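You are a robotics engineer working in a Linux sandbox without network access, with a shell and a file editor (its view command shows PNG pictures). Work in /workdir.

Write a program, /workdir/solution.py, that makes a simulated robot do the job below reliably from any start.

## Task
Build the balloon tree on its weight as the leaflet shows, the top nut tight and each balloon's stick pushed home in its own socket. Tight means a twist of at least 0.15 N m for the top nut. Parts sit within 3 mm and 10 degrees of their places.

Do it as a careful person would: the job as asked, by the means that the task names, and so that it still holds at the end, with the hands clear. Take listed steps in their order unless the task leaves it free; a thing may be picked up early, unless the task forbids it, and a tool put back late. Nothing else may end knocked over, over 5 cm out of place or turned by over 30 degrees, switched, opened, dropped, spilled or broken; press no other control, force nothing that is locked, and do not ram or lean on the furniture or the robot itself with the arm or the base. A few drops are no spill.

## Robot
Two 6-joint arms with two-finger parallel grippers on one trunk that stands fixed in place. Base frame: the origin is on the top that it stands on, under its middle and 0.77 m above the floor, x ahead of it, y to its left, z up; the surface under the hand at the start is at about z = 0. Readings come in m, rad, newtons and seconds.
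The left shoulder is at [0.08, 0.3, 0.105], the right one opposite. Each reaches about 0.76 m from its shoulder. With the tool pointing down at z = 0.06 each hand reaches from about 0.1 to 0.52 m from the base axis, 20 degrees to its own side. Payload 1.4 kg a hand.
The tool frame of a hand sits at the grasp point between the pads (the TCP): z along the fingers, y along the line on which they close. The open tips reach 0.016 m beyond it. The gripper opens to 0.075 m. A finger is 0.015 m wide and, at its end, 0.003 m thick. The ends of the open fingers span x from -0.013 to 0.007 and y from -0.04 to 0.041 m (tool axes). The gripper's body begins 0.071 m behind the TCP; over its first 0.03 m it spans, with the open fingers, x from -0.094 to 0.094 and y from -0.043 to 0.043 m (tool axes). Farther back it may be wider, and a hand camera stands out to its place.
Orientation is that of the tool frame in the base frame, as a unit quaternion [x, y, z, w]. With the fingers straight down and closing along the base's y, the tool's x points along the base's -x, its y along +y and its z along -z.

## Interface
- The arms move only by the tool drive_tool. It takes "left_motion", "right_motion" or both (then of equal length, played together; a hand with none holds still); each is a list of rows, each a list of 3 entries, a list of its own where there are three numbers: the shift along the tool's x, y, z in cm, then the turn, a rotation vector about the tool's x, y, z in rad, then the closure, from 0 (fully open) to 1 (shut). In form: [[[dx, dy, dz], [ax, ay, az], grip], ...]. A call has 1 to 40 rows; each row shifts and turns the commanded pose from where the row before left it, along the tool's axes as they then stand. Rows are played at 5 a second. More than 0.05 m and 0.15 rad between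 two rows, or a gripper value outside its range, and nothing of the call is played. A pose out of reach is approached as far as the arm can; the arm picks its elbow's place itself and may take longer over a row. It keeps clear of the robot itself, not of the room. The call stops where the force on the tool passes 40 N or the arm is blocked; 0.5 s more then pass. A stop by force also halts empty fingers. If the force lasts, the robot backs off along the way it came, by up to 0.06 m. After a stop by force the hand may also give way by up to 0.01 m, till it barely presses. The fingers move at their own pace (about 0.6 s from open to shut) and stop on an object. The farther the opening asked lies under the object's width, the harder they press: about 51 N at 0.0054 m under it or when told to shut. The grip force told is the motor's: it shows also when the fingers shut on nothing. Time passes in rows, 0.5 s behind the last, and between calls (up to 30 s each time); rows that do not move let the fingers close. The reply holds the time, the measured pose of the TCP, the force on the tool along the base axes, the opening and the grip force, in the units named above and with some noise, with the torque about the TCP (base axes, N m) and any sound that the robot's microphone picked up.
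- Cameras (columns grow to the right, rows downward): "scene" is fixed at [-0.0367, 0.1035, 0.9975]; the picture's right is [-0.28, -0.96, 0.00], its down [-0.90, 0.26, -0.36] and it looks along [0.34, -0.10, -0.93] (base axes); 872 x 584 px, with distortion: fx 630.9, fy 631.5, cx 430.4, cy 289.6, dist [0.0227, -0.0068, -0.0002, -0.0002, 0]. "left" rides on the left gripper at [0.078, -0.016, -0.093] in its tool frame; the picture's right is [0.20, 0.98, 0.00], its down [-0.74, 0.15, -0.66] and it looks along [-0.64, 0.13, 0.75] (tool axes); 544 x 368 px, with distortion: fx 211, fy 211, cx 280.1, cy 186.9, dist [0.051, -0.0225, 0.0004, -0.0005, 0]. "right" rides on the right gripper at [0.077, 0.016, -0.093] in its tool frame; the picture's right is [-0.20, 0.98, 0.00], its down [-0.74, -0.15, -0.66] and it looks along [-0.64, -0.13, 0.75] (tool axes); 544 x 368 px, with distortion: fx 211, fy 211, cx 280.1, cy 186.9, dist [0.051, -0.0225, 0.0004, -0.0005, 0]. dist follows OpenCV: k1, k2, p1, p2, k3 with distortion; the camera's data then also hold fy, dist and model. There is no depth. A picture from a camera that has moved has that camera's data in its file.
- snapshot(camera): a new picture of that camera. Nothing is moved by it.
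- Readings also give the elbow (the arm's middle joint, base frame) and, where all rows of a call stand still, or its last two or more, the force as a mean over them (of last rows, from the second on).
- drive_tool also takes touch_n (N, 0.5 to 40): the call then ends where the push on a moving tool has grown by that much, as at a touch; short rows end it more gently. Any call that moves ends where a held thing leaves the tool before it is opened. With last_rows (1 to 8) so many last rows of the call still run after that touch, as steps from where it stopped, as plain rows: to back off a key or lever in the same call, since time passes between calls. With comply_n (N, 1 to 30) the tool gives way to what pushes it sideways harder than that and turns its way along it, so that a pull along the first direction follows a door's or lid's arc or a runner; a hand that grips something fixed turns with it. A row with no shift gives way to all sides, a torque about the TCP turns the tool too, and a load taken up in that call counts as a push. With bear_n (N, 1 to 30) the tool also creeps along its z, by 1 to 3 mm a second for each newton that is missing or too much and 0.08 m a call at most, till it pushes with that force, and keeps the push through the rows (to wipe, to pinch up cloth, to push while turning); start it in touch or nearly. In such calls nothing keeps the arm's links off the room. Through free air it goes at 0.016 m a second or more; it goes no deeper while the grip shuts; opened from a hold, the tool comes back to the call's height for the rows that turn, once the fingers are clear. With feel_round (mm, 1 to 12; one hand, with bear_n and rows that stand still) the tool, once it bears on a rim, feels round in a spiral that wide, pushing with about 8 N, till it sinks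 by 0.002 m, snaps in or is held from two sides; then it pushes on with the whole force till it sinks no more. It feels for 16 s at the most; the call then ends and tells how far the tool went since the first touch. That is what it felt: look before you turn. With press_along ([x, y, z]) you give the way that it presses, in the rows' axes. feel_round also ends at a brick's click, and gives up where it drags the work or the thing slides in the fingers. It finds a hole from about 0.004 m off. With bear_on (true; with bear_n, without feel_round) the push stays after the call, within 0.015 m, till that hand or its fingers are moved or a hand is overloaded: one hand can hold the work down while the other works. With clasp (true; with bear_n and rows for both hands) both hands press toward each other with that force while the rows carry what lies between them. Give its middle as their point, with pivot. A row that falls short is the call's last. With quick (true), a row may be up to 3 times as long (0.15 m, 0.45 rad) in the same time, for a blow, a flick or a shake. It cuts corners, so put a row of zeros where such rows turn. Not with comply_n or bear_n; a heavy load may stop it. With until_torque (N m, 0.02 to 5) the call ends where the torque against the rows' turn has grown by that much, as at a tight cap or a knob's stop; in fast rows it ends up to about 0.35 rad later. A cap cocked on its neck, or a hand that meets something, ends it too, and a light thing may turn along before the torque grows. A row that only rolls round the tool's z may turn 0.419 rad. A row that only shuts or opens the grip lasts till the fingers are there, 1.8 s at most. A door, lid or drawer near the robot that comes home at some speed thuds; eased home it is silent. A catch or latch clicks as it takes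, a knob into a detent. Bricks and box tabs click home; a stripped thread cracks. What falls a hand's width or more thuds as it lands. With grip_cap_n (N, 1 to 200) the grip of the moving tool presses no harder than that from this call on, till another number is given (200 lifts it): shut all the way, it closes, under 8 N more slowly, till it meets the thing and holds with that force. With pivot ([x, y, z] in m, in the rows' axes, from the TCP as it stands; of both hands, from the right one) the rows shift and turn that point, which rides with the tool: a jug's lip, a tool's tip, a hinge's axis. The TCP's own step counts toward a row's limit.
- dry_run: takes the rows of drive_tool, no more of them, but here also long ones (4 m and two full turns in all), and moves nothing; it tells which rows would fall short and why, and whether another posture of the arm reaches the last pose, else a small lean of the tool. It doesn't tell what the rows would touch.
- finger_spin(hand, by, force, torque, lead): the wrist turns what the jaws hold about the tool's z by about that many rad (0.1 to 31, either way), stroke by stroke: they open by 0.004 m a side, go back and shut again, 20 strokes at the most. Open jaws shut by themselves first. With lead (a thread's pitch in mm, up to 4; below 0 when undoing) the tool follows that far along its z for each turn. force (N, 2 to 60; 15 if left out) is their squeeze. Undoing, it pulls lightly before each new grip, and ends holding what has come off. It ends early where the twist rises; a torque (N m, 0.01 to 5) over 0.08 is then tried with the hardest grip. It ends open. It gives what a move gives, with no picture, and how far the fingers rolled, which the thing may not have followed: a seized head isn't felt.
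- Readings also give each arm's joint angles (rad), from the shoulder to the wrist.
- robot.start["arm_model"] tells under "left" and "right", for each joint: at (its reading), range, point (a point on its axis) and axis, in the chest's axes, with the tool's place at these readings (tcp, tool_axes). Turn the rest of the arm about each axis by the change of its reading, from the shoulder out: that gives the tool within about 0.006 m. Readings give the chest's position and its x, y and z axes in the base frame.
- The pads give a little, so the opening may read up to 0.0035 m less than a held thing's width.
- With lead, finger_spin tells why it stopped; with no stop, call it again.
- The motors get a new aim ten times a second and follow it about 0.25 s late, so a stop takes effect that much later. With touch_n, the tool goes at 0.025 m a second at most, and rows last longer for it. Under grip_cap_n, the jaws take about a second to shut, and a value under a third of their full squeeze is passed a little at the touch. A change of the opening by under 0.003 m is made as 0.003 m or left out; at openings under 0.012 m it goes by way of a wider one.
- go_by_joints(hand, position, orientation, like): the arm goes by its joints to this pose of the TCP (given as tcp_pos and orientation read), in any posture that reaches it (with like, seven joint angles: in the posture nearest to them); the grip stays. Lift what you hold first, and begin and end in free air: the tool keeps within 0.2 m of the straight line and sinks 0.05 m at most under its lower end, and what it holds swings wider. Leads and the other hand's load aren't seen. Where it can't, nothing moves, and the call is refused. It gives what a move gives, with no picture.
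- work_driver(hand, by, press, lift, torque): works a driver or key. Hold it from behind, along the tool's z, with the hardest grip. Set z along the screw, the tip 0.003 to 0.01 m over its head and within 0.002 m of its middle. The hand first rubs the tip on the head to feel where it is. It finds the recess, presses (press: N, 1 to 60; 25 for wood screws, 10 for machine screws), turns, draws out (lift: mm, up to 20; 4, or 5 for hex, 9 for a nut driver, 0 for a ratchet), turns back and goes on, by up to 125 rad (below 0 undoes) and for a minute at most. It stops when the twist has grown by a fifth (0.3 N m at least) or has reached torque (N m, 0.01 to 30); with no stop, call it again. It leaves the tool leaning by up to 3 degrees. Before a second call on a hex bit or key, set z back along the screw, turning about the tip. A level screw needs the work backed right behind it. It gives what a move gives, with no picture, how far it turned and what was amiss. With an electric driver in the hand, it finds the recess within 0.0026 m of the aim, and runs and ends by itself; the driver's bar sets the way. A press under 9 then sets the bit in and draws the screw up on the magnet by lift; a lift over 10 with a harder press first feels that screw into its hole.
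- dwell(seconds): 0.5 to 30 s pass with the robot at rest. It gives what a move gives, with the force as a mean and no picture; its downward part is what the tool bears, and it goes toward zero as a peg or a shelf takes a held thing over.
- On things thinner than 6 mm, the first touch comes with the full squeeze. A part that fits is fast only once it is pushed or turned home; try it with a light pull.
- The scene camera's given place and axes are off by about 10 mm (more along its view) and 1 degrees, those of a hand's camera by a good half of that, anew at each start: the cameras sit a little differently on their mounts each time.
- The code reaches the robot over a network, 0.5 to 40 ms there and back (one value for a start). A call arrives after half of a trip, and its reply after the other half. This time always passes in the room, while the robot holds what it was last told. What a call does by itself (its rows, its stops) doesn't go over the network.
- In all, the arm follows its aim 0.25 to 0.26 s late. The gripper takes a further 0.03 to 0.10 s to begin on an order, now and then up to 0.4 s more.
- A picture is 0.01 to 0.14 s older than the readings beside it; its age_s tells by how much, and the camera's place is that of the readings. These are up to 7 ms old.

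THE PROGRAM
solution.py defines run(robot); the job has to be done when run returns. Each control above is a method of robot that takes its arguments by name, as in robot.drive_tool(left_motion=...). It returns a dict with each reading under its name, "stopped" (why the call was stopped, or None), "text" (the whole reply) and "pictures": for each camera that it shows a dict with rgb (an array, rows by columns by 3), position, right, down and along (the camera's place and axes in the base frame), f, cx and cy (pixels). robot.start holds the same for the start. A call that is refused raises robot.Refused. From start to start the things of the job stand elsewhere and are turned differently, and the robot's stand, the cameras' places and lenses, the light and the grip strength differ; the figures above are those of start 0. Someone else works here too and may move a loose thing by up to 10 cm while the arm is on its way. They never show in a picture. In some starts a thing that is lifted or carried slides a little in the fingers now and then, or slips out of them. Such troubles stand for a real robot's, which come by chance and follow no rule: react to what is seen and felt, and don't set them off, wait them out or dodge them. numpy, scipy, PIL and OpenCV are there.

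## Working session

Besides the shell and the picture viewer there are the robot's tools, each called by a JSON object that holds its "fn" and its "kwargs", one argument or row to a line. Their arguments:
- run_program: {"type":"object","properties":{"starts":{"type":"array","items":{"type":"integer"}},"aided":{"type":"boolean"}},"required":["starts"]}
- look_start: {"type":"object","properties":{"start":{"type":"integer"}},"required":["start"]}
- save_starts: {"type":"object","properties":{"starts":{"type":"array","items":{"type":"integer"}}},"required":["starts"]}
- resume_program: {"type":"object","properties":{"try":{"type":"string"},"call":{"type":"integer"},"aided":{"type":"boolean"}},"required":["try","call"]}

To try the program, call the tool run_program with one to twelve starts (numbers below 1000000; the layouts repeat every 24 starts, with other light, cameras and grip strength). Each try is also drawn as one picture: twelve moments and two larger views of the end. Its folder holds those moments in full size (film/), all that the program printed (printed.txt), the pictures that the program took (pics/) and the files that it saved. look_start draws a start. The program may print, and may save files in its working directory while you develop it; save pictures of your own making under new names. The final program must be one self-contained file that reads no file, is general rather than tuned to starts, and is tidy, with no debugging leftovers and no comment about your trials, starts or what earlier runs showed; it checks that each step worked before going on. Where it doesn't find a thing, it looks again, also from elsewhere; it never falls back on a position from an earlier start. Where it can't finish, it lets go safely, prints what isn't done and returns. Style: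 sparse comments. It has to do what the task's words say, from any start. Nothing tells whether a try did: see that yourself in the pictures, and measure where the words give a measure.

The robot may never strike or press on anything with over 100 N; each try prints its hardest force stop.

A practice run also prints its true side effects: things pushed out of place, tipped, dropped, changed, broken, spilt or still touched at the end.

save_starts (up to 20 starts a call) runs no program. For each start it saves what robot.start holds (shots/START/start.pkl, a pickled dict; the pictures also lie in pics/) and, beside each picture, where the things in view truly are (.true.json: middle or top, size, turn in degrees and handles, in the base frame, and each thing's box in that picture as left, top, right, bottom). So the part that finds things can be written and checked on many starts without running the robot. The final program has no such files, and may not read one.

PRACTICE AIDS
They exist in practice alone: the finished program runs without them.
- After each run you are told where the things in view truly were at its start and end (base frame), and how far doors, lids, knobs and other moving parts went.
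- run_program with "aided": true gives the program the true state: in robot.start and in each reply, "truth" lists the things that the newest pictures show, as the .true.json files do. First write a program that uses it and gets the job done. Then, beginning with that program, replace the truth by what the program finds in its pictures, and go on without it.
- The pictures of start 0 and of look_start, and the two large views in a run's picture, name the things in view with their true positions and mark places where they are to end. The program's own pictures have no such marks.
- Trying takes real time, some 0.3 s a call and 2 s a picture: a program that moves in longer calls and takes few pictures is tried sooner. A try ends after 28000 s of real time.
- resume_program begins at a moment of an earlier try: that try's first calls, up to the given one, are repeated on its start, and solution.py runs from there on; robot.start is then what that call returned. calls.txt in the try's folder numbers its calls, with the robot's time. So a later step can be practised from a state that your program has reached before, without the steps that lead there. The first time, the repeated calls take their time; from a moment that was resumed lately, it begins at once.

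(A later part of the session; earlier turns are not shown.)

```bash
cd /workdir && ls && wc -l src/*.py
```

```text
__pycache__
armarm.pkl
armarm2.pkl
cams.pkl
colours.pkl
dev.py
dim.json
ed.py
exp0.py
exp1.py
exp2.py
exp3.py
exp4.py
fr.pkl
lg.py
mont.py
nutfaces.pkl
off.py
old
pics
runs
s1.txt
s2.txt
shots
sim.py
simlog
sol.py
solution.py
src
start0
t13.py
t15.py
t20.py
t21.py
t22.py
t23.py
t24.py
t25.py
t26.py
t27.py
t28.py
t29.py
t30.py
t31.py
t32.py
t33.py
t34.py
t35.py
t36.py
t37.py
t38.py
t39.py
t40.py
t41.py
t42.py
t43.py
t44.py
t45.py
t46.py
t47.py
t48.py
t49.py
t50.py
t51.py
t52.py
t53.py
t54.py
truth.py
v
vw.py
wpose.pkl
x.py
   177 src/a_geom.py
    43 src/b0_paint.py
   140 src/b1_shape.py
   153 src/c_models.py
   165 src/d_sight.py
   208 src/e_world.py
   311 src/f_find.py
   159 src/g_room.py
   219 src/h_arms.py
   164 src/i_plan.py
   230 src/j_watch.py
   220 src/k_job.py
   167 src/l_plan.py
   353 src/m_build.py
    12 src/n_run.py
  2721 total
```

```bash
cd /workdir && cat src/g_room.py src/i_plan.py
```

```text
# ---------------------------------------------------------------- keeping clear of things

def beads(a, b, n, radius):
    return np.c_[np.linspace(a, b, n), np.full(n, radius)]


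def finger_beads():
    cuts = [(0.016, -0.005, 0.003), (0.011, -0.009, 0.003), (0.006, -0.013, 0.0037), (0, -0.018, 0.0045), (-0.006, -0.023, 0.006),
            (-0.013, -0.028, 0.008), (-0.021, -0.033, 0.0105), (-0.03, -0.04, 0.014), (-0.04, -0.047, 0.019), (-0.05, -0.058, 0.022)]
    out = []
    for z, back, thick in cuts:
        r = min(thick, 0.008) / 2
        out.append(beads([0.007 - r, r, min(z, 0.016 - r)], [back + 0.002, r, min(z, 0.016 - r)], 2 + int(-back / 0.014), r))
        if thick > 0.01:
            out.append([[0.007 - r, thick - r, z, r], [back / 2, thick * 0.7 - r, z, r]])
    return np.vstack(out)


FINGER_BEADS = finger_beads()
HAND_BEADS = np.vstack([beads([x, -0.048, -0.076], [x, 0.048, -0.076], 5, 0.014) for x in (0.002, -0.025, -0.055, -0.082)]
                       + [beads([-0.044, 0, -0.105], [-0.044, 0, -0.166], 3, 0.036)])
CAMERA_BEADS = np.vstack([beads([0.01, 0.005, -0.125], [0.062, 0.014, -0.108], 4, 0.011), [[0.084, 0.017, -0.101, 0.019]]])
LINK_BEADS = {1: beads([0, 0, 0.07], [0, 0, 0.264], 5, 0.046),
              2: np.vstack([beads([-0.06, 0, 0.07], [-0.06, 0, 0.21], 4, 0.038), [[-0.055, 0, 0.01, 0.052]]]),
              3: np.vstack([[[0, 0, 0, 0.04]], beads([-0.06, 0, 0.025], [-0.06, 0, 0.074], 2, 0.038)])}
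FIXTURES = [(limb(drum(0.055, 0, 0.055, 0.09, 8) + [0.03, 0, 0], drum(0.03, 0, 0.03, 0.7, 8) + [0.01, 0, 0]), np.eye(4)),
            (limb(brick((-0.1, 0.7), (-0.95, -0.63), (0, 0.4))), np.eye(4)),
            (limb(brick((0.72, 1), (-1, 1), (0, 1))), np.eye(4))] + [
            (limb(brick((0.02, 0.1), (y - 0.102, y + 0.102), (0, 0.02))), np.eye(4)) for y in (-0.3, 0.3)]


def shape_beads(shape):
    if not hasattr(shape, 'beads'):
        P = np.array(spread_out(np.vstack([shape.corners, shape.P]), 70))
        shape.beads = np.c_[P, np.zeros(len(P))]
    return shape.beads


def tool_beads(hand, gap, load=None):
    """Spheres (x, y, z, radius) that fill the hand and its load, in the tool's frame."""
    finger = FINGER_BEADS + [0, gap / 2, 0, 0]
    parts = [finger, finger * [1, -1, 1, 1], HAND_BEADS, CAMERA_BEADS * [1, -1 if hand == 'left' else 1, 1, 1]]
    if load is not None:
        shape, T = load
        parts.append(np.c_[apply(T, shape_beads(shape)[:, :3]), shape_beads(shape)[:, 3]])
    return np.vstack(parts)


def hand_bodies(tool, gap):
    return [(FINGER, T) for T in finger_poses(tool, gap)] + [(PALM, tool), (LINKS[5], tool)]


def arm_bodies(frames, gap):
    return hand_bodies(frames[5], gap) + list(zip(LINKS[:5], frames))


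def clearance_of(P, radius, bodies, table=True):
    """The least distance from each set of spheres to the bodies and the table."""
    flat = P.reshape(-1, 3)
    d = np.minimum(flat[:, 2], FAR) if table else np.full(len(flat), FAR)
    low, high = flat.min(0), flat.max(0)
    for shape, T in bodies:
        corners = apply(T, shape.corners)
        a, b = corners.min(0) - FAR, corners.max(0) + FAR
        if (a < high).all() and (b > low).all():
            i = np.flatnonzero((flat[:, 1] > a[1]) & (flat[:, 1] < b[1]) & (flat[:, 0] > a[0]) & (flat[:, 0] < b[0]) & (flat[:, 2] < b[2]))
            d[i] = np.minimum(d[i], shape.distance((flat[i] - T[:3, 3]) @ T[:3, :3]))
    return np.minimum((np.where(d < FAR - 1e-6, d, 1).reshape(P.shape[:-1]) - radius).min(-1), 0.06)


def posture_margin(q):
    """How far (rad, roughly) joint readings are from the joints' ends and from folding the arm onto itself."""
    reach = 0.02 + UPPER * np.sin(q[..., 1]) + (ry(q[..., 1] + q[..., 2]) @ FOREARM)[..., 0] + WRIST * np.sin(q[..., 1:4].sum(-1))
    ends = np.minimum(q - Q_LOW, Q_HIGH - q).min(-1)
    return np.min([ends, 4 * (reach - 0.11), 2.6 - q[..., 2], q[..., 2] - 0.5, 1.35 - np.abs(q[..., 4] - PI / 2)], 0)


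class Room:
    """The obstacles for one arm; joint angles here are the true ones, not the readings."""

    def __init__(self, hand, world, bodies, gap, load=None):
        self.hand, self.stand, self.bodies = hand, world.stand(hand), bodies + FIXTURES
        self.offset, self.beads = world.error[hand][:6], tool_beads(hand, gap, load)

    def margin(self, q):
        return posture_margin(q - self.offset)

    def solve(self, T):
        q, within = ik(self.hand, inv(self.stand) @ T)
        return q, np.where(within, self.margin(q), -1)

    def tool(self, q):
        return self.stand @ fk(self.hand, q)

    def clearance(self, q, beads=None):
        q, beads = np.atleast_2d(q), self.beads if beads is None else beads
        if not len(q):
            return np.zeros(0)
        frames = [self.stand @ F for F in links(self.hand, q)]
        hand = apply(frames[5], beads[:, :3])
        P = np.concatenate([hand] + [apply(frames[k], b[:, :3]) for k, b in LINK_BEADS.items()], 1)
        radius = np.concatenate([beads[:, 3]] + [b[:, 3] + 0.004 for b in LINK_BEADS.values()])
        own = clearance_of((hand - frames[1][:, None, :3, 3]) @ frames[1][:, :3, :3], beads[:, 3], [(LINKS[1], np.eye(4))], False)
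        base = (norm(hand[..., :2] - frames[0][:, None, :2, 3]) - beads[:, 3]).min(1) - 0.06
        return np.min([clearance_of(P, radius, self.bodies), own - 0.01, base], 0)

    def apart(self, q, other, other_q):
        """The least distance between this arm's links and any part of another arm."""
        frames = other.stand @ links(other.hand, other_q)
        P = np.vstack([apply(frames[5], other.beads[:, :3])] + [apply(frames[k], b[:, :3]) for k, b in LINK_BEADS.items()])
        radius = np.concatenate([other.beads[:, 3]] + [b[:, 3] for b in LINK_BEADS.values()])
        return clearance_of(P, radius, list(zip(LINKS[:5], self.stand @ links(self.hand, q))), False)

    def passable(self, a, b, ends, margin):
        """Whether the straight way in joint space is free; near the ends of the trip it may be as tight as they are."""
        q = np.linspace(a, b, int(np.abs(b - a).max() / 0.04) + 2)
        need = np.full(len(q), margin)
        room = np.full(len(q), 0.06)
        for end, clear in ends:
            away = np.abs(q - end).max(1)
            need = np.minimum(need, clear - 0.002 + 0.04 * away)
            room = np.minimum(room, self.margin(end) - 0.02 + 0.3 * away)
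        if (self.margin(q) < room).any():
            return False
        return all((self.clearance(q[k]) >= need[k]).all() for k in (slice(2, None, 5), slice(None)))

    def route(self, start, goal, margin=0.02):
        """Waypoints from start to goal (two trees grown toward each other), or None."""
        ends = list(zip((start, goal), self.clearance([start, goal])))

        def free(a, b):
            return self.passable(a, b, ends, margin)

        if free(start, goal):
            return [start, goal]
        trees = [[[start]], [[goal]]]
        for k in range(260):
            mine, other = trees[k % 2], trees[1 - k % 2]
            if k < 24:
                root = mine[0][0]
                lift = shifted(self.tool(root), RNG.normal(size=3) * 0.025 + [0, 0, 0.05]) @ twist(RNG.normal(size=6) * [0, 0, 0.02, 0.1, 0.15, 0.1] - [0, 0, 0.02, 0, 0.1, 0])
                aim = self.solve(lift)[0]
            else:
                aim = start + RNG.random(6) * (goal - start) + RNG.normal(size=6) * [0.3, 0.3, 0.4, 0.4, 0.4, 0.5] - [0, 0.15, 0.15, 0, 0, 0]
            path = min(mine, key=lambda p: norm(p[-1] - aim))
            aim = path[-1] + (aim - path[-1]) * min(1, 0.7 / norm(aim - path[-1]))
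            if self.margin(aim) < 0.06 or not free(path[-1], aim):
                continue
            mine.append(path + [aim])
            for back in sorted(other, key=lambda p: norm(p[-1] - aim))[:2]:
                if free(aim, back[-1]):
                    way = (mine[-1] + back[::-1])[::-1 if k % 2 else 1]
                    short = [0]
                    while short[-1] < len(way) - 1:
                        short.append(next(j for j in range(len(way) - 1, short[-1], -1) if j == short[-1] + 1 or free(way[short[-1]], way[j])))
                    return [way[j] for j in short]
        return None


# ---------------------------------------------------------------- choosing grasps

def symmetries(kind, any_spin=False):
    n = 16 if any_spin else SHAPES[kind].fold or 24
    turns = pose(rz(np.arange(n) * 2 * PI / n))
    return np.concatenate([turns, turns @ pose(rx(PI))]) if kind == 'sleeve' else turns


class Grasp:
    """G is the tool's pose in the thing's frame; the pads meet the thing at the origin of its frame 'spot'."""

    def __init__(self, name, spot, width, merit, G):
        self.name, self.spot, self.width, self.merit, self.G = name, spot, width, merit, G
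        self.opening = min(width + 0.016, WIDE)

    def turned(self, S):
        return Grasp(self.name, S @ self.spot, self.width, self.merit, S @ self.G)


def pinches(name, width, merit, heights, azimuths=(0,), depths=(0.002, 0.009), at=np.eye(4)):
    """Grasps across the z axis of a frame, from all sides."""
    return [Grasp(name, spot, width, merit - 12 * depth, spot @ pose(ry(PI + pitch)) @ pose(None, [0.002, 0, -depth]))
            for z in heights for azimuth in azimuths for spot in [at @ pose(rz(azimuth), [0, 0, z])]
            for pitch in np.arange(-15, 15) * PI / 15 for depth in depths]


def grasps(kind):
    shape = SHAPES[kind]
    if hasattr(shape, 'grasps'):
        return shape.grasps
    if kind in BALLOONS:
        found = pinches('body', 0.032, 0.3, [BELLY[kind] - 0.002], depths=(0.003,))
        found += pinches('stick', 0.006, 0, (0.032, 0.041), np.arange(8) * PI / 8, (0.005, 0.0115))
        found += pinches('stick', 0.006, -0.2, (0.012, 0.022), np.arange(-1, 2) * PI / 12, (0.0115,))
    elif kind in SOCKETS:
        found = pinches('socket', 0.0142, 0, [-0.0075], (0, PI), (0.004, 0.009), SOCKETS[kind][0])
        found += pinches('body', 0.028, 0.2, [0.01]) if kind == 'hub2' else []
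    elif kind == 'bow':
        found = pinches('dome', 0.039, 0, [0.008], np.arange(4) * PI / 8, (0.004, 0.01))
        found += pinches('peg', 0.006, -0.2, [-0.0075], np.arange(4) * PI / 8, (0.0105,))
    elif kind == 'weight':
        found = pinches('rod', 0.0098, 0, (0.07, 0.085, 0.1), np.arange(4) * PI / 2, (-0.003,))
    else:
        width, heights = (0.022, (-0.004, 0, 0.004)) if kind == 'sleeve' else (0.0254, (-0.009, 0, 0.009))
        found = pinches('body', width, 0, heights)
        for grasp in found:
            grasp.merit -= 12 * abs(grasp.spot[2, 3])
    fits = np.ones(len(found), bool)
    for closed, back, need in ((True, 0, -0.0015), (False, 0, 0.002), (False, 0.012, 0.002), (False, 0.03, 0.002)):
        B = np.array([tool_beads('left', g.width if closed else g.opening) for g in found])
        P = apply(np.array([g.G for g in found]) @ pose(None, [0, 0, -back]), B[..., :3])
        fits &= clearance_of(P, B[..., 3], [(shape, np.eye(4))], False) > need
    shape.grasps = [grasp for grasp, ok in zip(found, fits) if ok]
    return shape.grasps


def backed(T, distance):
    return T @ pose(None, [0, 0, -distance])


def raised(T, distance):
    return T @ pose(None, [0, 0, distance])


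def ease_of(room, stages, leeway=0.0):
    """How comfortable runs of tool poses are, or -1; each stage is (poses, opening, clearance needed)."""
    solved = [room.solve(Ts) for Ts, _, _ in stages]
    margin = np.min([m for _, m in solved], 0) - 0.1 + 20 * leeway
    steady = np.max([np.abs(q - solved[0][0]).max(-1) for q, _ in solved], 0) < 1.1
    spare = np.where((margin > 0) & steady, 0.008, -1)
    for (q, _), (_, gap, need) in zip(solved, stages):
        i = np.flatnonzero(spare > 0)
        spare[i] = np.minimum(spare[i], room.clearance(q[i], tool_beads(room.hand, gap)) - need + leeway)
    return np.where(spare > 0, np.sqrt(np.clip(margin, 0, 0.3)) + 4 * np.sqrt(np.abs(spare)), -1)


def rated(room, poses, candidates, stages, leeway=0.0):
    """For each grasp that works at one of the thing's poses: (ease, the best such pose)."""
    out = {}
    for width in {grasp.width for grasp in candidates}:
        group = [grasp for grasp in candidates if grasp.width == width]
        T, G = np.repeat(poses, len(group), 0), np.tile([grasp.G for grasp in group], (len(poses), 1, 1))
        ease = ease_of(room, stages(T, G, group[0]), leeway).reshape(len(poses), -1)
        out.update({g: (e.max() + g.merit, poses[e.argmax()]) for g, e in zip(group, ease.T) if e.max() >= 0})
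    return out


APPROACH, LIFT, HOVER = 0.045, 0.035, 0.012


def taking(T, G, grasp, graze=0.0):
    """The stages of picking a thing up; the fingertips may graze what it lies on."""
    tools = T @ G
    return [(shifted(tools, graze * EZ), grasp.opening, 0.0015), (backed(tools, APPROACH / 2), grasp.opening, 0.004),
            (backed(tools, APPROACH), grasp.opening, 0.006), (shifted(tools, LIFT * EZ), grasp.width, 0.003)]


def hand_room(hand, pairs):
    """For pairs of grasps, the first by this hand: how near the hands get while either comes or goes."""
    room = np.ones(len(pairs))
    for mover, order in ((hand, 1), (OTHER[hand], -1)):
        for widths in {(a.width, b.width) for a, b in pairs}:
            i = [k for k, (a, b) in enumerate(pairs) if (a.width, b.width) == widths and room[k] > 0]
            if i:
                moving, still = zip(*(pairs[k][::order] for k in i))
                T = inv(np.array([g.G for g in still])) @ np.array([g.G for g in moving])
                B, bodies = tool_beads(mover, moving[0].opening), hand_bodies(np.eye(4), still[0].width)
                for back in (0, 0.012, 0.03):
                    room[i] = np.minimum(room[i], clearance_of(apply(backed(T, back), B[:, :3]), B[:, 3], bodies, False))
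    return room


class Place:
    """Where a part belongs in the weight's frame, and how far above that (along its z) it starts to go in."""

    def __init__(self, step, name, kind, T, depth, host=None, rest=0.0):
        self.step, self.name, self.kind, self.T, self.depth, self.host, self.rest = step, name, kind, T, depth, host, rest
        self.body = SHAPES[kind], T

    def putting(self, T, G, grasp):
        tools, free = raised(T, self.rest) @ G, grasp.width + 0.008
        return [(tools, free, 0.002), (raised(T, (self.rest + self.depth) / 2) @ G, grasp.width, 0.003),
                (raised(T, self.depth + HOVER) @ G, grasp.width, 0.006), (backed(tools, 0.03), free, 0.003)]

    def access(self, filled, n=70):
        """Some ways for a hand to put the part here when those places are filled: (grasp, pose) pairs."""
        bodies, found = [(SHAPES['weight'], np.eye(4))] + [place.body for place in filled], []
        pairs = [(grasp, self.T @ S) for grasp in grasps(self.kind) for S in symmetries(self.kind)]
        for width in {grasp.width for grasp in grasps(self.kind)}:
            group = [pair for pair in pairs if pair[0].width == width]
            group = [group[k] for k in RNG.permutation(len(group))[:900]]
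            T, G, fit = np.array([T for _, T in group]), np.array([g.G for g, _ in group]), np.arange(len(group))
            for tools, gap, need in self.putting(T, G, group[0][0]):
                B = tool_beads('left', gap)
                fit = fit[clearance_of(apply(tools[fit], B[:, :3]), B[:, 3], bodies) > need] if len(fit) else fit
            found += [group[k] for k in fit[:n]]
        return found


def leaflet_steps():
    """The places in the order of the leaflet; the weight's front is its -y side."""
    low, high, plug = DECK + SLEEVE, DECK + 2 * SLEEVE + HUB, 0.018

    def on_rod(step, name, kind, bottom, rest=0.0):
        T = pose(None, [0, 0, bottom - SHAPES[kind].corners[:, 2].min()])
        return Place(step, name, kind, T, ROD_TOP - bottom, rest=rest)

    def balloon(step, name, kind, host, k):
        mouth = host.T @ SOCKETS[host.kind][k]
        return Place(step, name, kind, raised(pose(swing(EZ, mouth[:3, 2]), mouth[:3, 3]), -plug), plug, host)

    four, two = on_rod(3, 'four-socket hub', 'hub4', low), on_rod(5, 'two-socket hub', 'hub2', high)
    return [on_rod(2, 'lower sleeve', 'sleeve', DECK), Place(2, 'bow', 'bow', pose(None, BOW_HOLE), PEG), four,
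            on_rod(4, 'upper sleeve', 'sleeve', low + HUB), two, on_rod(6, 'top nut', 'nut', high + HUB, 0.0072),
            Place(7, 'star', 'star', pose(None, [0, 0, high + HUB + NUT - plug]), plug),
            balloon(7, 'right purple heart', 'purple', two, 0), balloon(7, 'left purple heart', 'purple', two, 1),
            balloon(8, 'right teal balloon', 'teal', four, 0), balloon(8, 'left teal balloon', 'teal', four, 1),
            balloon(8, 'left pink heart', 'pink', four, 2), balloon(8, 'right pink heart', 'pink', four, 3)]


PLACES = leaflet_steps()
TOP_NUT = PLACES[5]
```

```bash
cd /workdir && cat src/k_job.py src/l_plan.py
```

```text
# ---------------------------------------------------------------- handling things

TIP = np.array([0.001, 0, 0.016])
GRIPPED = np.array([0.0015, 0.0005, 0.0015, 0.03, 0.07, 0.04])
SLIDE = np.array([0.001, 0.0003, 0.001, 0.015, 0.04, 0.02])
NUDGED = np.diag(np.square([0.001, 0.001, 0, 0, 0, 0.012]))


def in_hand_doubt(T, sigma):
    """Covariance of a held thing's pose, from spreads along the tool's axes about the TCP."""
    A = adjoint(inv(T))
    return A @ np.diag(np.square(sigma)) @ A.T


class Handler(Watcher):
    """Takes things, carries them and lets them go."""

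    def take_options(self, hand, thing, leeway):
        room = self.room(hand, (OTHER[hand], thing), laden=False)
        return rated(room, self.where(thing) @ symmetries(thing.kind), grasps(thing.kind), partial(taking, graze=2 * leeway), leeway)

    def reach(self, hand, T, **options):
        self.travel(hand, self.room(hand).solve(T)[0], **options)

    def grip(self, hand, thing, grasp, S, cameras, squeeze=200):
        """From in front of the thing: look, go in and shut the fingers. S is the symmetry under which the grasp is meant."""
        for back in (APPROACH / 2, 0):
            if thing in self.look(cameras, [thing]):
                raise Setback('the %s is not where it was' % thing.kind)
            self.glide(hand, backed(self.where(thing) @ S @ grasp.G, back))
        self.servo(hand, self.where(thing) @ S @ grasp.G, within=0.0012, lever=0.035, tries=2)
        if not -0.0045 < self.set_gap(hand, 0, grip_cap_n=squeeze) - grasp.width < 0.004:
            thing.sure = False
            self.set_gap(hand, grasp.opening, grip_cap_n=200)
            self.retreat(hand, APPROACH / 2)
            raise Setback('the fingers did not shut on the %s' % thing.kind)
        T = inv(self.tool(hand)) @ self.where(thing)
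        spot = T @ S @ grasp.spot
        axis = spot[:3, 2] * [1, 0, 1]
        side = np.sign(spot[1, 1]) * EY if thing.shape.fold and grasp.name in ('body', 'rod') else spot[:3, 1]
        T = pose(frame(axis, np.cross(side, axis)), spot[:3, 3] * [1, 0, 1]) @ inv(spot) @ T
        self.world.reset(thing, hand, T, in_hand_doubt(T, GRIPPED))

    def take(self, hand, thing, grasp, T, squeeze=200):
        S = inv(self.where(thing)) @ T
        self.make_room(hand, [tool for tool, _, _ in taking(T, grasp.G, grasp)])
        if self.room(hand, gap=grasp.opening).clearance(self.posture(hand))[0] < 0.005:
            self.travel(hand, PARK)
        self.set_gap(hand, grasp.opening)
        self.reach(hand, backed(T @ grasp.G, APPROACH))
        self.grip(hand, thing, grasp, S, [hand], squeeze)

    def fetch(self, hand, thing, grasp, T):
        """Pick a part up. A peg is drawn from its hole with a light grip: cocked, it would take the board along."""
        foot = apply(T, [0, 0, thing.shape.corners[:, 2].min()])
        slab = next((slab for slab in (self.block, self.board) if floor_height(foot, [(slab.shape, slab.T)]) > 0), None)
        stuck_in = slab and foot[2] < slab.shape.corners[:, 2].max() - 0.008 and T[2, 2] > 0.95
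        self.take(hand, thing, grasp, T, 6 if stuck_in else 200)
        start = self.tool(hand)
        self.glide(hand, shifted(start, LIFT * EZ), 0.005)
        short = LIFT - (self.tool(hand) - start)[2, 3]
        self.set_gap(hand, 0, grip_cap_n=200)
        if slab:
            self.world.loosen(slab, NUDGED)
        try:
            self.check_load(hand, [hand])
        finally:
            if stuck_in and self.arms[hand].gap > 0.002 and (short > 0.008 or slab.seen > 10 and slab.agreement < 0.08):
                self.glide(hand, start, 0.004)
                self.release(hand, grasp.opening)
                self.retreat(hand)
                self.world.loosen(slab, 9 * NUDGED)
                thing.sure = slab.sure = False
                raise Setback('the %s is jammed in the %s' % (thing.kind, slab.kind))

    def check_load(self, hand, cameras, shots=()):
        """See how the thing lies in the fingers now."""
        thing = self.held(hand)
        if self.arms[hand].gap > 0.002:
            shots, before, fits = [*shots, *map(self.snap, cameras)], self.world.memo(), []
            for scale in (1, 5):
                self.world.recall(before)
                self.world.loosen(thing, in_hand_doubt(thing.T, scale * SLIDE))
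                lost = self.study(shots, [thing])
                fits.append((thing.agreement - 0.01 * scale, lost, self.world.memo()))
                if thing.agreement > 0.35 or thing.seen < 25:
                    break
            _, lost, memo = max(fits, key=lambda fit: fit[0])
            self.world.recall(memo)
            if thing not in self.heed(lost):
                return
        thing.sure = False
        raise Setback('the %s is not in the fingers as it was' % thing.kind)

    def release(self, hand, gap, parent=None):
        self.play(hand, [self.arms[hand].q])
        self.world.attach(self.held(hand), parent, self.stances())
        self.set_gap(hand, gap)

    def retreat(self, hand, distance=APPROACH):
        room, T = self.room(hand), self.tool(hand)
        ends = [backed(T, distance * share) for share in (1, 0.66, 0.4)]
        self.glide(hand, next((end for end in ends if room.solve(end)[1] > 0.02), ends[-1]))

    def relax(self, hand):
        """Take the commanded pose back to where the arm stands."""
        arm = self.arms[hand]
        q, T = arm.q, fk(hand, arm.q)
        self.call('go_by_joints', hand=hand, position=T[:3, 3].tolist(),
                  orientation=Rotation.from_matrix(T[:3, :3]).as_quat().tolist(), like=np.insert(q, 2, 0).tolist())
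        arm.aim = q

    def holding(self, hand):
        """The grasp that the hand truly has."""
        return Grasp('held', np.eye(4), round(self.arms[hand].gap + 0.001, 4), 0, inv(self.held(hand).T))

    def meeting(self, thing, giver, first, second):
        """A pose of the thing in which it can pass from the giver's grasp to the other hand's, or None."""
        n, holds = 4000, {giver: first, OTHER[giver]: second}
        spots = RNG.uniform([0.2, -0.32, 0.08], [0.48, 0.32, 0.34], (n, 3))
        T = pose(attitudes_of_tool(giver, spots.mean(0), n), spots) @ inv(first.G)
        rooms = {hand: self.room(hand, (*HANDS, thing), g.opening, False) for hand, g in holds.items()}
        for hand, g in holds.items():
            T = T[rooms[hand].solve(T @ g.G)[1] > 0.15]
        if not len(T):
            return None
        T, B = T[:250], shape_beads(thing.shape)
        ease = np.min([ease_of(rooms[hand], [(backed(T @ g.G, back), g.opening, 0.015) for back in (0, APPROACH)])
                       for hand, g in holds.items()], 0)
        ease[clearance_of(apply(T, B[:, :3]), B[:, 3], rooms[giver].bodies) < 0.025] = -1
        order = np.flatnonzero(ease > 0)
        for k in order[np.argsort(apply(T[order], heart_of(thing.kind)[None])[:, 0, 2] - ease[order])][:12]:
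            at, off = ({hand: rooms[hand].solve(backed(T[k] @ g.G, back))[0] for hand, g in holds.items()} for back in (0, APPROACH))
            if min(rooms[hand].apart(mine[hand], rooms[OTHER[hand]], theirs[OTHER[hand]])
                   for hand in HANDS for mine, theirs in ((at, at), (at, off), (off, at))) > 0.03:
                return T[k]
        return None

    def passes(self, thing, giver, firsts, seconds, tries):
        """Yields (first, second, pose) for handovers from one of the giver's rated grasps to one of the other hand's."""
        turns = symmetries(thing.kind)
        pairs = [(a, b, S) for a in firsts for b in seconds for S in turns[::max(len(turns) // 8, 1)]]
        pairs = [(a, b.turned(S), b) for a, b, S in (pairs[k] for k in RNG.permutation(len(pairs))[:900])]
        if not pairs:
            return
        room = hand_room(giver, [pair[:2] for pair in pairs])
        worth = np.array([firsts[a] + seconds[b] for a, _, b in pairs]) + 30 * np.minimum(room, 0.012) + 0.1 * RNG.random(len(pairs))
        for k in [k for k in np.argsort(-worth) if room[k] > 0.004][:tries]:
            T = self.meeting(thing, giver, *pairs[k][:2])
            if T is not None:
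                yield pairs[k][0], pairs[k][1], T

    def hand_over(self, giver, grasp, T):
        thing, taker, opening = self.held(giver), OTHER[giver], self.holding(giver).opening
        self.make_room(giver, [T @ inv(thing.T)])
        self.reach(giver, T @ inv(thing.T))
        self.check_load(giver, [giver])
        self.set_gap(taker, grasp.opening)
        self.reach(taker, backed(self.where(thing) @ grasp.G, APPROACH))
        self.check_load(giver, HANDS)
        self.grip(taker, thing, grasp, np.eye(4), HANDS)
        self.set_gap(giver, opening)
        self.retreat(giver)
        self.check_load(taker, HANDS)

    def set_down(self, hand, keep_off=()):
        """Lay what the hand holds on a free part of the table, as low as it goes."""
        thing, n = self.held(hand), 3000
        room = self.room(hand, (OTHER[hand],))
        spots = RNG.uniform([0.12, 0, 0], [0.48, 0.52, 0], (n, 3)) * [1, 1 if hand == 'left' else -1, 1]
        tools = pose(attitudes_of_tool(hand, [0.35, 0.3 if hand == 'left' else -0.3, 0], n), spots)
        B = np.vstack([room.beads, tool_beads(hand, self.holding(hand).opening)])
        tools[:, 2, 3] = 0.002 - (apply(tools, B[:, :3])[..., 2] - B[:, 3]).min(1)
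        tools = tools[np.all([room.solve(T)[1] > 0.1 for T in (tools, shifted(tools, LIFT * EZ), backed(tools, APPROACH))], 0)]
        heights = apply(tools @ thing.T, heart_of(thing.kind)[None])[:, 0, 2]
        for T in tools[np.argsort(heights)]:
            P = apply(T @ thing.T, shape_beads(thing.shape)[:, :3])
            if (clearance_of(P, 0, room.bodies + list(keep_off), False) > 0.035
                    and room.clearance(room.solve(shifted(T, 0.02 * EZ))[0])[0] > 0.02):
                self.make_room(hand, [T])
                self.reach(hand, shifted(T, LIFT * EZ))
                self.glide(hand, T, 0.004)
                self.release(hand, self.holding(hand).opening)
                self.retreat(hand)
                thing.sure = False
                return
        raise Setback('there is no room to lay the %s down' % thing.kind)

    def brace_poses(self, hand, point, keep_off):
        """Poses, in the weight's frame, in which the shut fingertips stand on its deck; best first."""
        n, W = 12000, self.weight.T
        R = attitudes_of_tool(hand, W[:3, 3], n)
        R = R[R[:, 2, 2] < -0.5]
        spots = apply(W, np.c_[RNG.uniform(-1, 1, (len(R), 2)) * [0.056, 0.061], np.full(len(R), DECK)])
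        tools = pose(R, spots - R @ TIP)[norm(spots - W[:3, 3]) > 0.055]
        room = self.room(hand, (OTHER[hand],), gap=0)
        room.bodies += keep_off
        ease = ease_of(room, [(shifted(tools, 0.012 * EZ), 0, 0.006), (shifted(backed(tools, 0.03), 0.012 * EZ), 0, 0.01)])
        x, y, z = apply(inv(tools @ self.world.mount[hand]), point[None])[:, 0].T
        worth = ease + 0.1 * ((np.abs(x) < z) & (y > -0.75 * z) & (y < 0.2 * z)) - 0.4 * tools[:, 2, 2]
        order = np.flatnonzero(ease > 0)
        return inv(W) @ tools[order[np.argsort(-worth[order])]]

    def brace(self, hand, G, force):
        """Hold the weight down with the fingertips."""
        self.set_gap(hand, 0.003)
        self.reach(hand, shifted(backed(self.weight.T @ G, 0.03), 0.012 * EZ))
        self.look([hand])
        self.glide(hand, shifted(self.weight.T @ G, 0.012 * EZ))
        self.glide(hand, self.weight.T @ G, 0.003)
        self.lean(hand, -force * EZ)

    def lean(self, hand, force):
        """Build up a force at the tool, from where it stands."""
        arm = self.arms[hand]
        effort = force @ jacobian(hand, self.posture(hand))[:3]
        goal = arm.q + effort * (1 / STIFFNESS + np.r_[0, FLEX])
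        return self.play(hand, np.linspace(arm.aim, goal, 2 + int(np.abs(goal - arm.aim).max() / 0.03))[1:])


# ---------------------------------------------------------------- deciding what to do next

NUT_GRIP = 0.145
EFFORTS = (False, 0, 14), (False, 0.001, 40), (True, 0, 14), (True, 0.002, 40)


def eases(options):
    return {grasp: ease for grasp, (ease, _) in options.items()}


def over_nut(hand, W, rolls, tilt=0.0):
    """Tool poses that hold the nut from above, rolled clockwise by these angles."""
    spot = apply(W, [[0, 0, NUT_GRIP]])
    outward = heading(spot - BASE * [1, -1 if hand == 'left' else 1, 1])
    return pose(rz(outward) @ ry(PI - tilt) @ rz(rolls), spot)


def footprint_room(Ws, bodies):
    edge = np.linspace(-1, 1, 9)
    P = np.vstack([brick(0.065 * xs, 0.07 * ys, (0.008, 0.03)) for xs, ys in ((edge, edge[::8]), (edge[::8], edge), (edge[2::4], edge[2::4]))])
    return clearance_of(apply(Ws, P), 0, bodies, False)


class Planner(Handler):

    def __init__(self, robot):
        super().__init__(robot)
        self.placed, self.crowding = {}, {}
        self.any_spin, self.leeway, self.tries = EFFORTS[0]

    def open_places(self):
        """The places of the first step of the leaflet that isn't done."""
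        rest = [place for place in PLACES if place not in self.placed]
        return [place for place in rest if place.step == rest[0].step]

    def site(self, place):
        """Where a place truly is."""
        if place.host in self.placed:
            return self.where(self.placed[place.host]) @ inv(place.host.T) @ place.T
        return self.weight.T @ place.T

    def put_options(self, hand, place, candidates, but=(), leeway=0.0, filled=()):
        room = self.room(hand, (OTHER[hand], *but), laden=False)
        room.bodies += [(SHAPES[other.kind], self.site(other)) for other in filled]
        poses = self.site(place) @ symmetries(place.kind, self.any_spin and place.kind in SUNK)
        leeway += self.leeway
        if place.kind in BALLOONS:
            others = [(t.shape, self.where(t)) for t in self.parts(BALLOONS) if t not in but and t.parent not in HANDS] + FIXTURES
            P = shape_beads(SHAPES[place.kind])[:, :3]
            poses = poses[np.all([clearance_of(apply(raised(poses, up), P), 0, others) > need - leeway
                                  for up, need in ((0, 0.001), (place.depth + HOVER, 0.006))], 0)]
        return rated(room, poses, candidates, place.putting, leeway) if len(poses) and candidates else {}

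    def way(self, place, thing, starts, hops, ends):
        """How to get to the place from one of each hand's rated grasps by so many handovers: (worth, hand, grasp, handover)."""
        if hops == 0:
            leeway = 0.003 if thing.parent else 0
            return [(starts[hand][grasp] + ease, hand, grasp, None) for hand in starts
                    for grasp, ease in eases(self.put_options(hand, place, list(starts[hand]), (thing,), leeway)).items()]
        every = {grasp: grasp.merit for grasp in grasps(thing.kind)}
        if hops == 1:
            ends[place, thing] = {hand: eases(self.put_options(hand, place, list(every), (thing,))) for hand in HANDS}
        else:
            ends[place, thing] = {OTHER[hand]: {first: first.merit for first, _, _ in self.passes(
                thing, OTHER[hand], every, ends[place, thing][hand], 2 * self.tries)} for hand in starts}
        return [(starts[hand][first], hand, first, (second, T)) for hand in starts
                for first, second, T in islice(self.passes(thing, hand, starts[hand], ends[place, thing][OTHER[hand]], self.tries), 1)]

    def by_urgency(self, places):
        """The places in groups; those that their neighbours would close in come first."""
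        if len(places) < 2 or places[0].kind not in BALLOONS:
            return [places]
        key = tuple(places)
        if key not in self.crowding:
            loose = [thing for thing in self.parts({place.kind for place in places}) if thing.parent is not self.weight]
            self.crowding = {key: {place: sum(max(ease - grasp.merit, 0) for hand in HANDS for grasp, ease in eases(self.put_options(
                hand, place, grasps(place.kind), loose, filled=[other for other in places if other is not place])).items())
                for place in places}}
        room = self.crowding[key]
        return [[place] for place in sorted(places, key=room.get) if room[place] < 2.5] + [[place for place in places if room[place] >= 2.5]]

    def choose(self, places, things, efforts):
        """The next thing to move: (place, thing, hand, grasp, pose to take it at, handover), or None."""
        self.any_spin, self.leeway, self.tries = EFFORTS[0]
        groups = self.by_urgency(places)
        for self.any_spin, self.leeway, self.tries in efforts:
            options = {thing: {thing.parent: {self.holding(thing.parent): (0, None)}} if thing.parent else
                       {hand: self.take_options(hand, thing, self.leeway) for hand in HANDS} for thing in things}
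            starts = {thing: {hand: eases(own) for hand, own in options[thing].items() if own} for thing in things}
            for group in groups:
                ends = {}
                for hops in range(3):
                    plans = [(*plan, place, thing) for place in group for thing in things if thing.kind == place.kind and starts[thing]
                             for plan in self.way(place, thing, starts[thing], hops, ends)]
                    if plans:
                        _, hand, grasp, handover, place, thing = max(plans, key=lambda plan: plan[0])
                        return place, thing, hand, grasp, options[thing][hand][grasp][1], handover
        return None

    def in_the_way(self, places, things):
        """A loose part that keeps the hands from the things, and how to take it: (part, hand, grasp, pose), or None."""
        middles = np.array([apply(self.where(thing), thing.shape.middle) for thing in things])
        near = sorted((t for t in self.parts() if t.parent is None and t not in things),
                      key=lambda t: norm(apply(t.T, t.shape.middle) - middles).min())[:5]
        for self.ignored in [[t] for t in near] + [near[:n] for n in range(2, len(near) + 1)]:
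            helps, parts, self.ignored = self.choose(places, things, EFFORTS[1:2]), self.ignored, []
            for part in parts[::-1] if helps else []:
                options = [(ease - abs(grasp.G[2, 2]), hand, grasp, T) for hand in HANDS
                           for grasp, (ease, T) in self.take_options(hand, part, 0.001).items()]
                if options:
                    return part, *max(options, key=lambda option: option[0])[1:]
        return None

    def best_stand(self):
        """Where the weight should stand so that the arms reach all places."""
        W = self.weight.T
        grid = brick(np.arange(0.18, 0.33, 0.02), np.arange(-0.1, 0.11, 0.02), np.arange(24) * PI / 12)
        around = self.bodies((*HANDS, *self.tree()))
        Ws = pose(rz(grid[:, 2]), grid * [1, 1, 0])
        Ws = np.concatenate([[W], Ws[footprint_room(Ws, around + FIXTURES) > 0.012]])
        rooms = {hand: Room(hand, self.world, [], WIDE) for hand in HANDS}
        nut = np.max([rooms[hand].solve(over_nut(hand, Ws, np.array([-1.5, 0, 1.5])))[1].min(1) for hand in HANDS], 0)
        turn = np.abs(wrap(heading(Ws[:, :3, 0]) - heading(W[:3, 0])))
        worth = 4 * np.minimum(nut - 0.06, 0) - 0.06 * turn - 0.2 * norm(Ws[:, :3, 3] - W[:3, 3])
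        cases = []
        for place in PLACES[::-1]:
            earlier = [other for other in PLACES if other.step < place.step]
            mates = [other for other in PLACES if other.step == place.step and other is not place]
            cases.append([(place, filled, place.access(filled), toll) for filled, toll in ((earlier + mates, 0), (earlier, 0.5))[:1 + (place.step > 6)]])

        def reach(case, Ws):
            place, _, pairs, toll = case
            tools = np.array([[raised(T, up) @ grasp.G for up in (0, place.depth + HOVER)] for grasp, T in pairs])
            margins = np.hstack([room.solve(Ws[:, None, None] @ tools)[1].min(2) for room in rooms.values()])
            return np.clip(np.sort(margins, 1)[:, -4:].mean(1) - 0.1, -0.2, 0.2) * (1 - toll) - 0.05 * toll

        rough = worth.copy()
        for k, variants in enumerate(cases):
            alive = np.argsort(-rough)[:max(900 >> k // 2, 120)]
            rough[np.setdiff1d(np.arange(len(Ws)), alive)] = -99
            gain = np.max([reach(case, Ws[alive]) for case in variants if case[2]], 0)
            rough[alive] += gain + 3 * np.minimum(gain - 0.05, 0)

        def ease(case, W):
            place, filled, pairs, toll = case
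            bodies = [(SHAPES['weight'], W)] + [(shape, W @ T) for shape, T in (other.body for other in filled)]
            bodies += self.bodies((*HANDS, *self.tree(), *self.parts({other.kind for other in PLACES if other.step <= place.step})))
            found = [0, 0]
            for width in {grasp.width for grasp, _ in pairs}:
                group = [pair for pair in pairs if pair[0].width == width]
                stages = place.putting(W @ np.array([T for _, T in group]), np.array([grasp.G for grasp, _ in group]), group[0][0])
                for hand in HANDS:
                    found += list(ease_of(Room(hand, self.world, bodies, WIDE), stages))
            return np.mean(sorted(found)[-2:]) * (1 - toll)

        def free_way(goal):
            room = footprint_room(np.array([blend(W, goal, s) for s in np.linspace(0, 1, 12)]), around)
            return room.min() > min(room[0] - 0.002, 0.008)

        best = []
        for k in [0] + list(islice((k for k in np.argsort(-rough) if k and free_way(Ws[k])), 10)):
            each = [max(ease(case, Ws[k]) for case in variants) for variants in cases]
            best.append((worth[k] + min(each) + np.mean(each) + 0.05 * (k == 0), k, each))
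        self.debug = best, Ws, nut
        return Ws[max(best)[1]]
```

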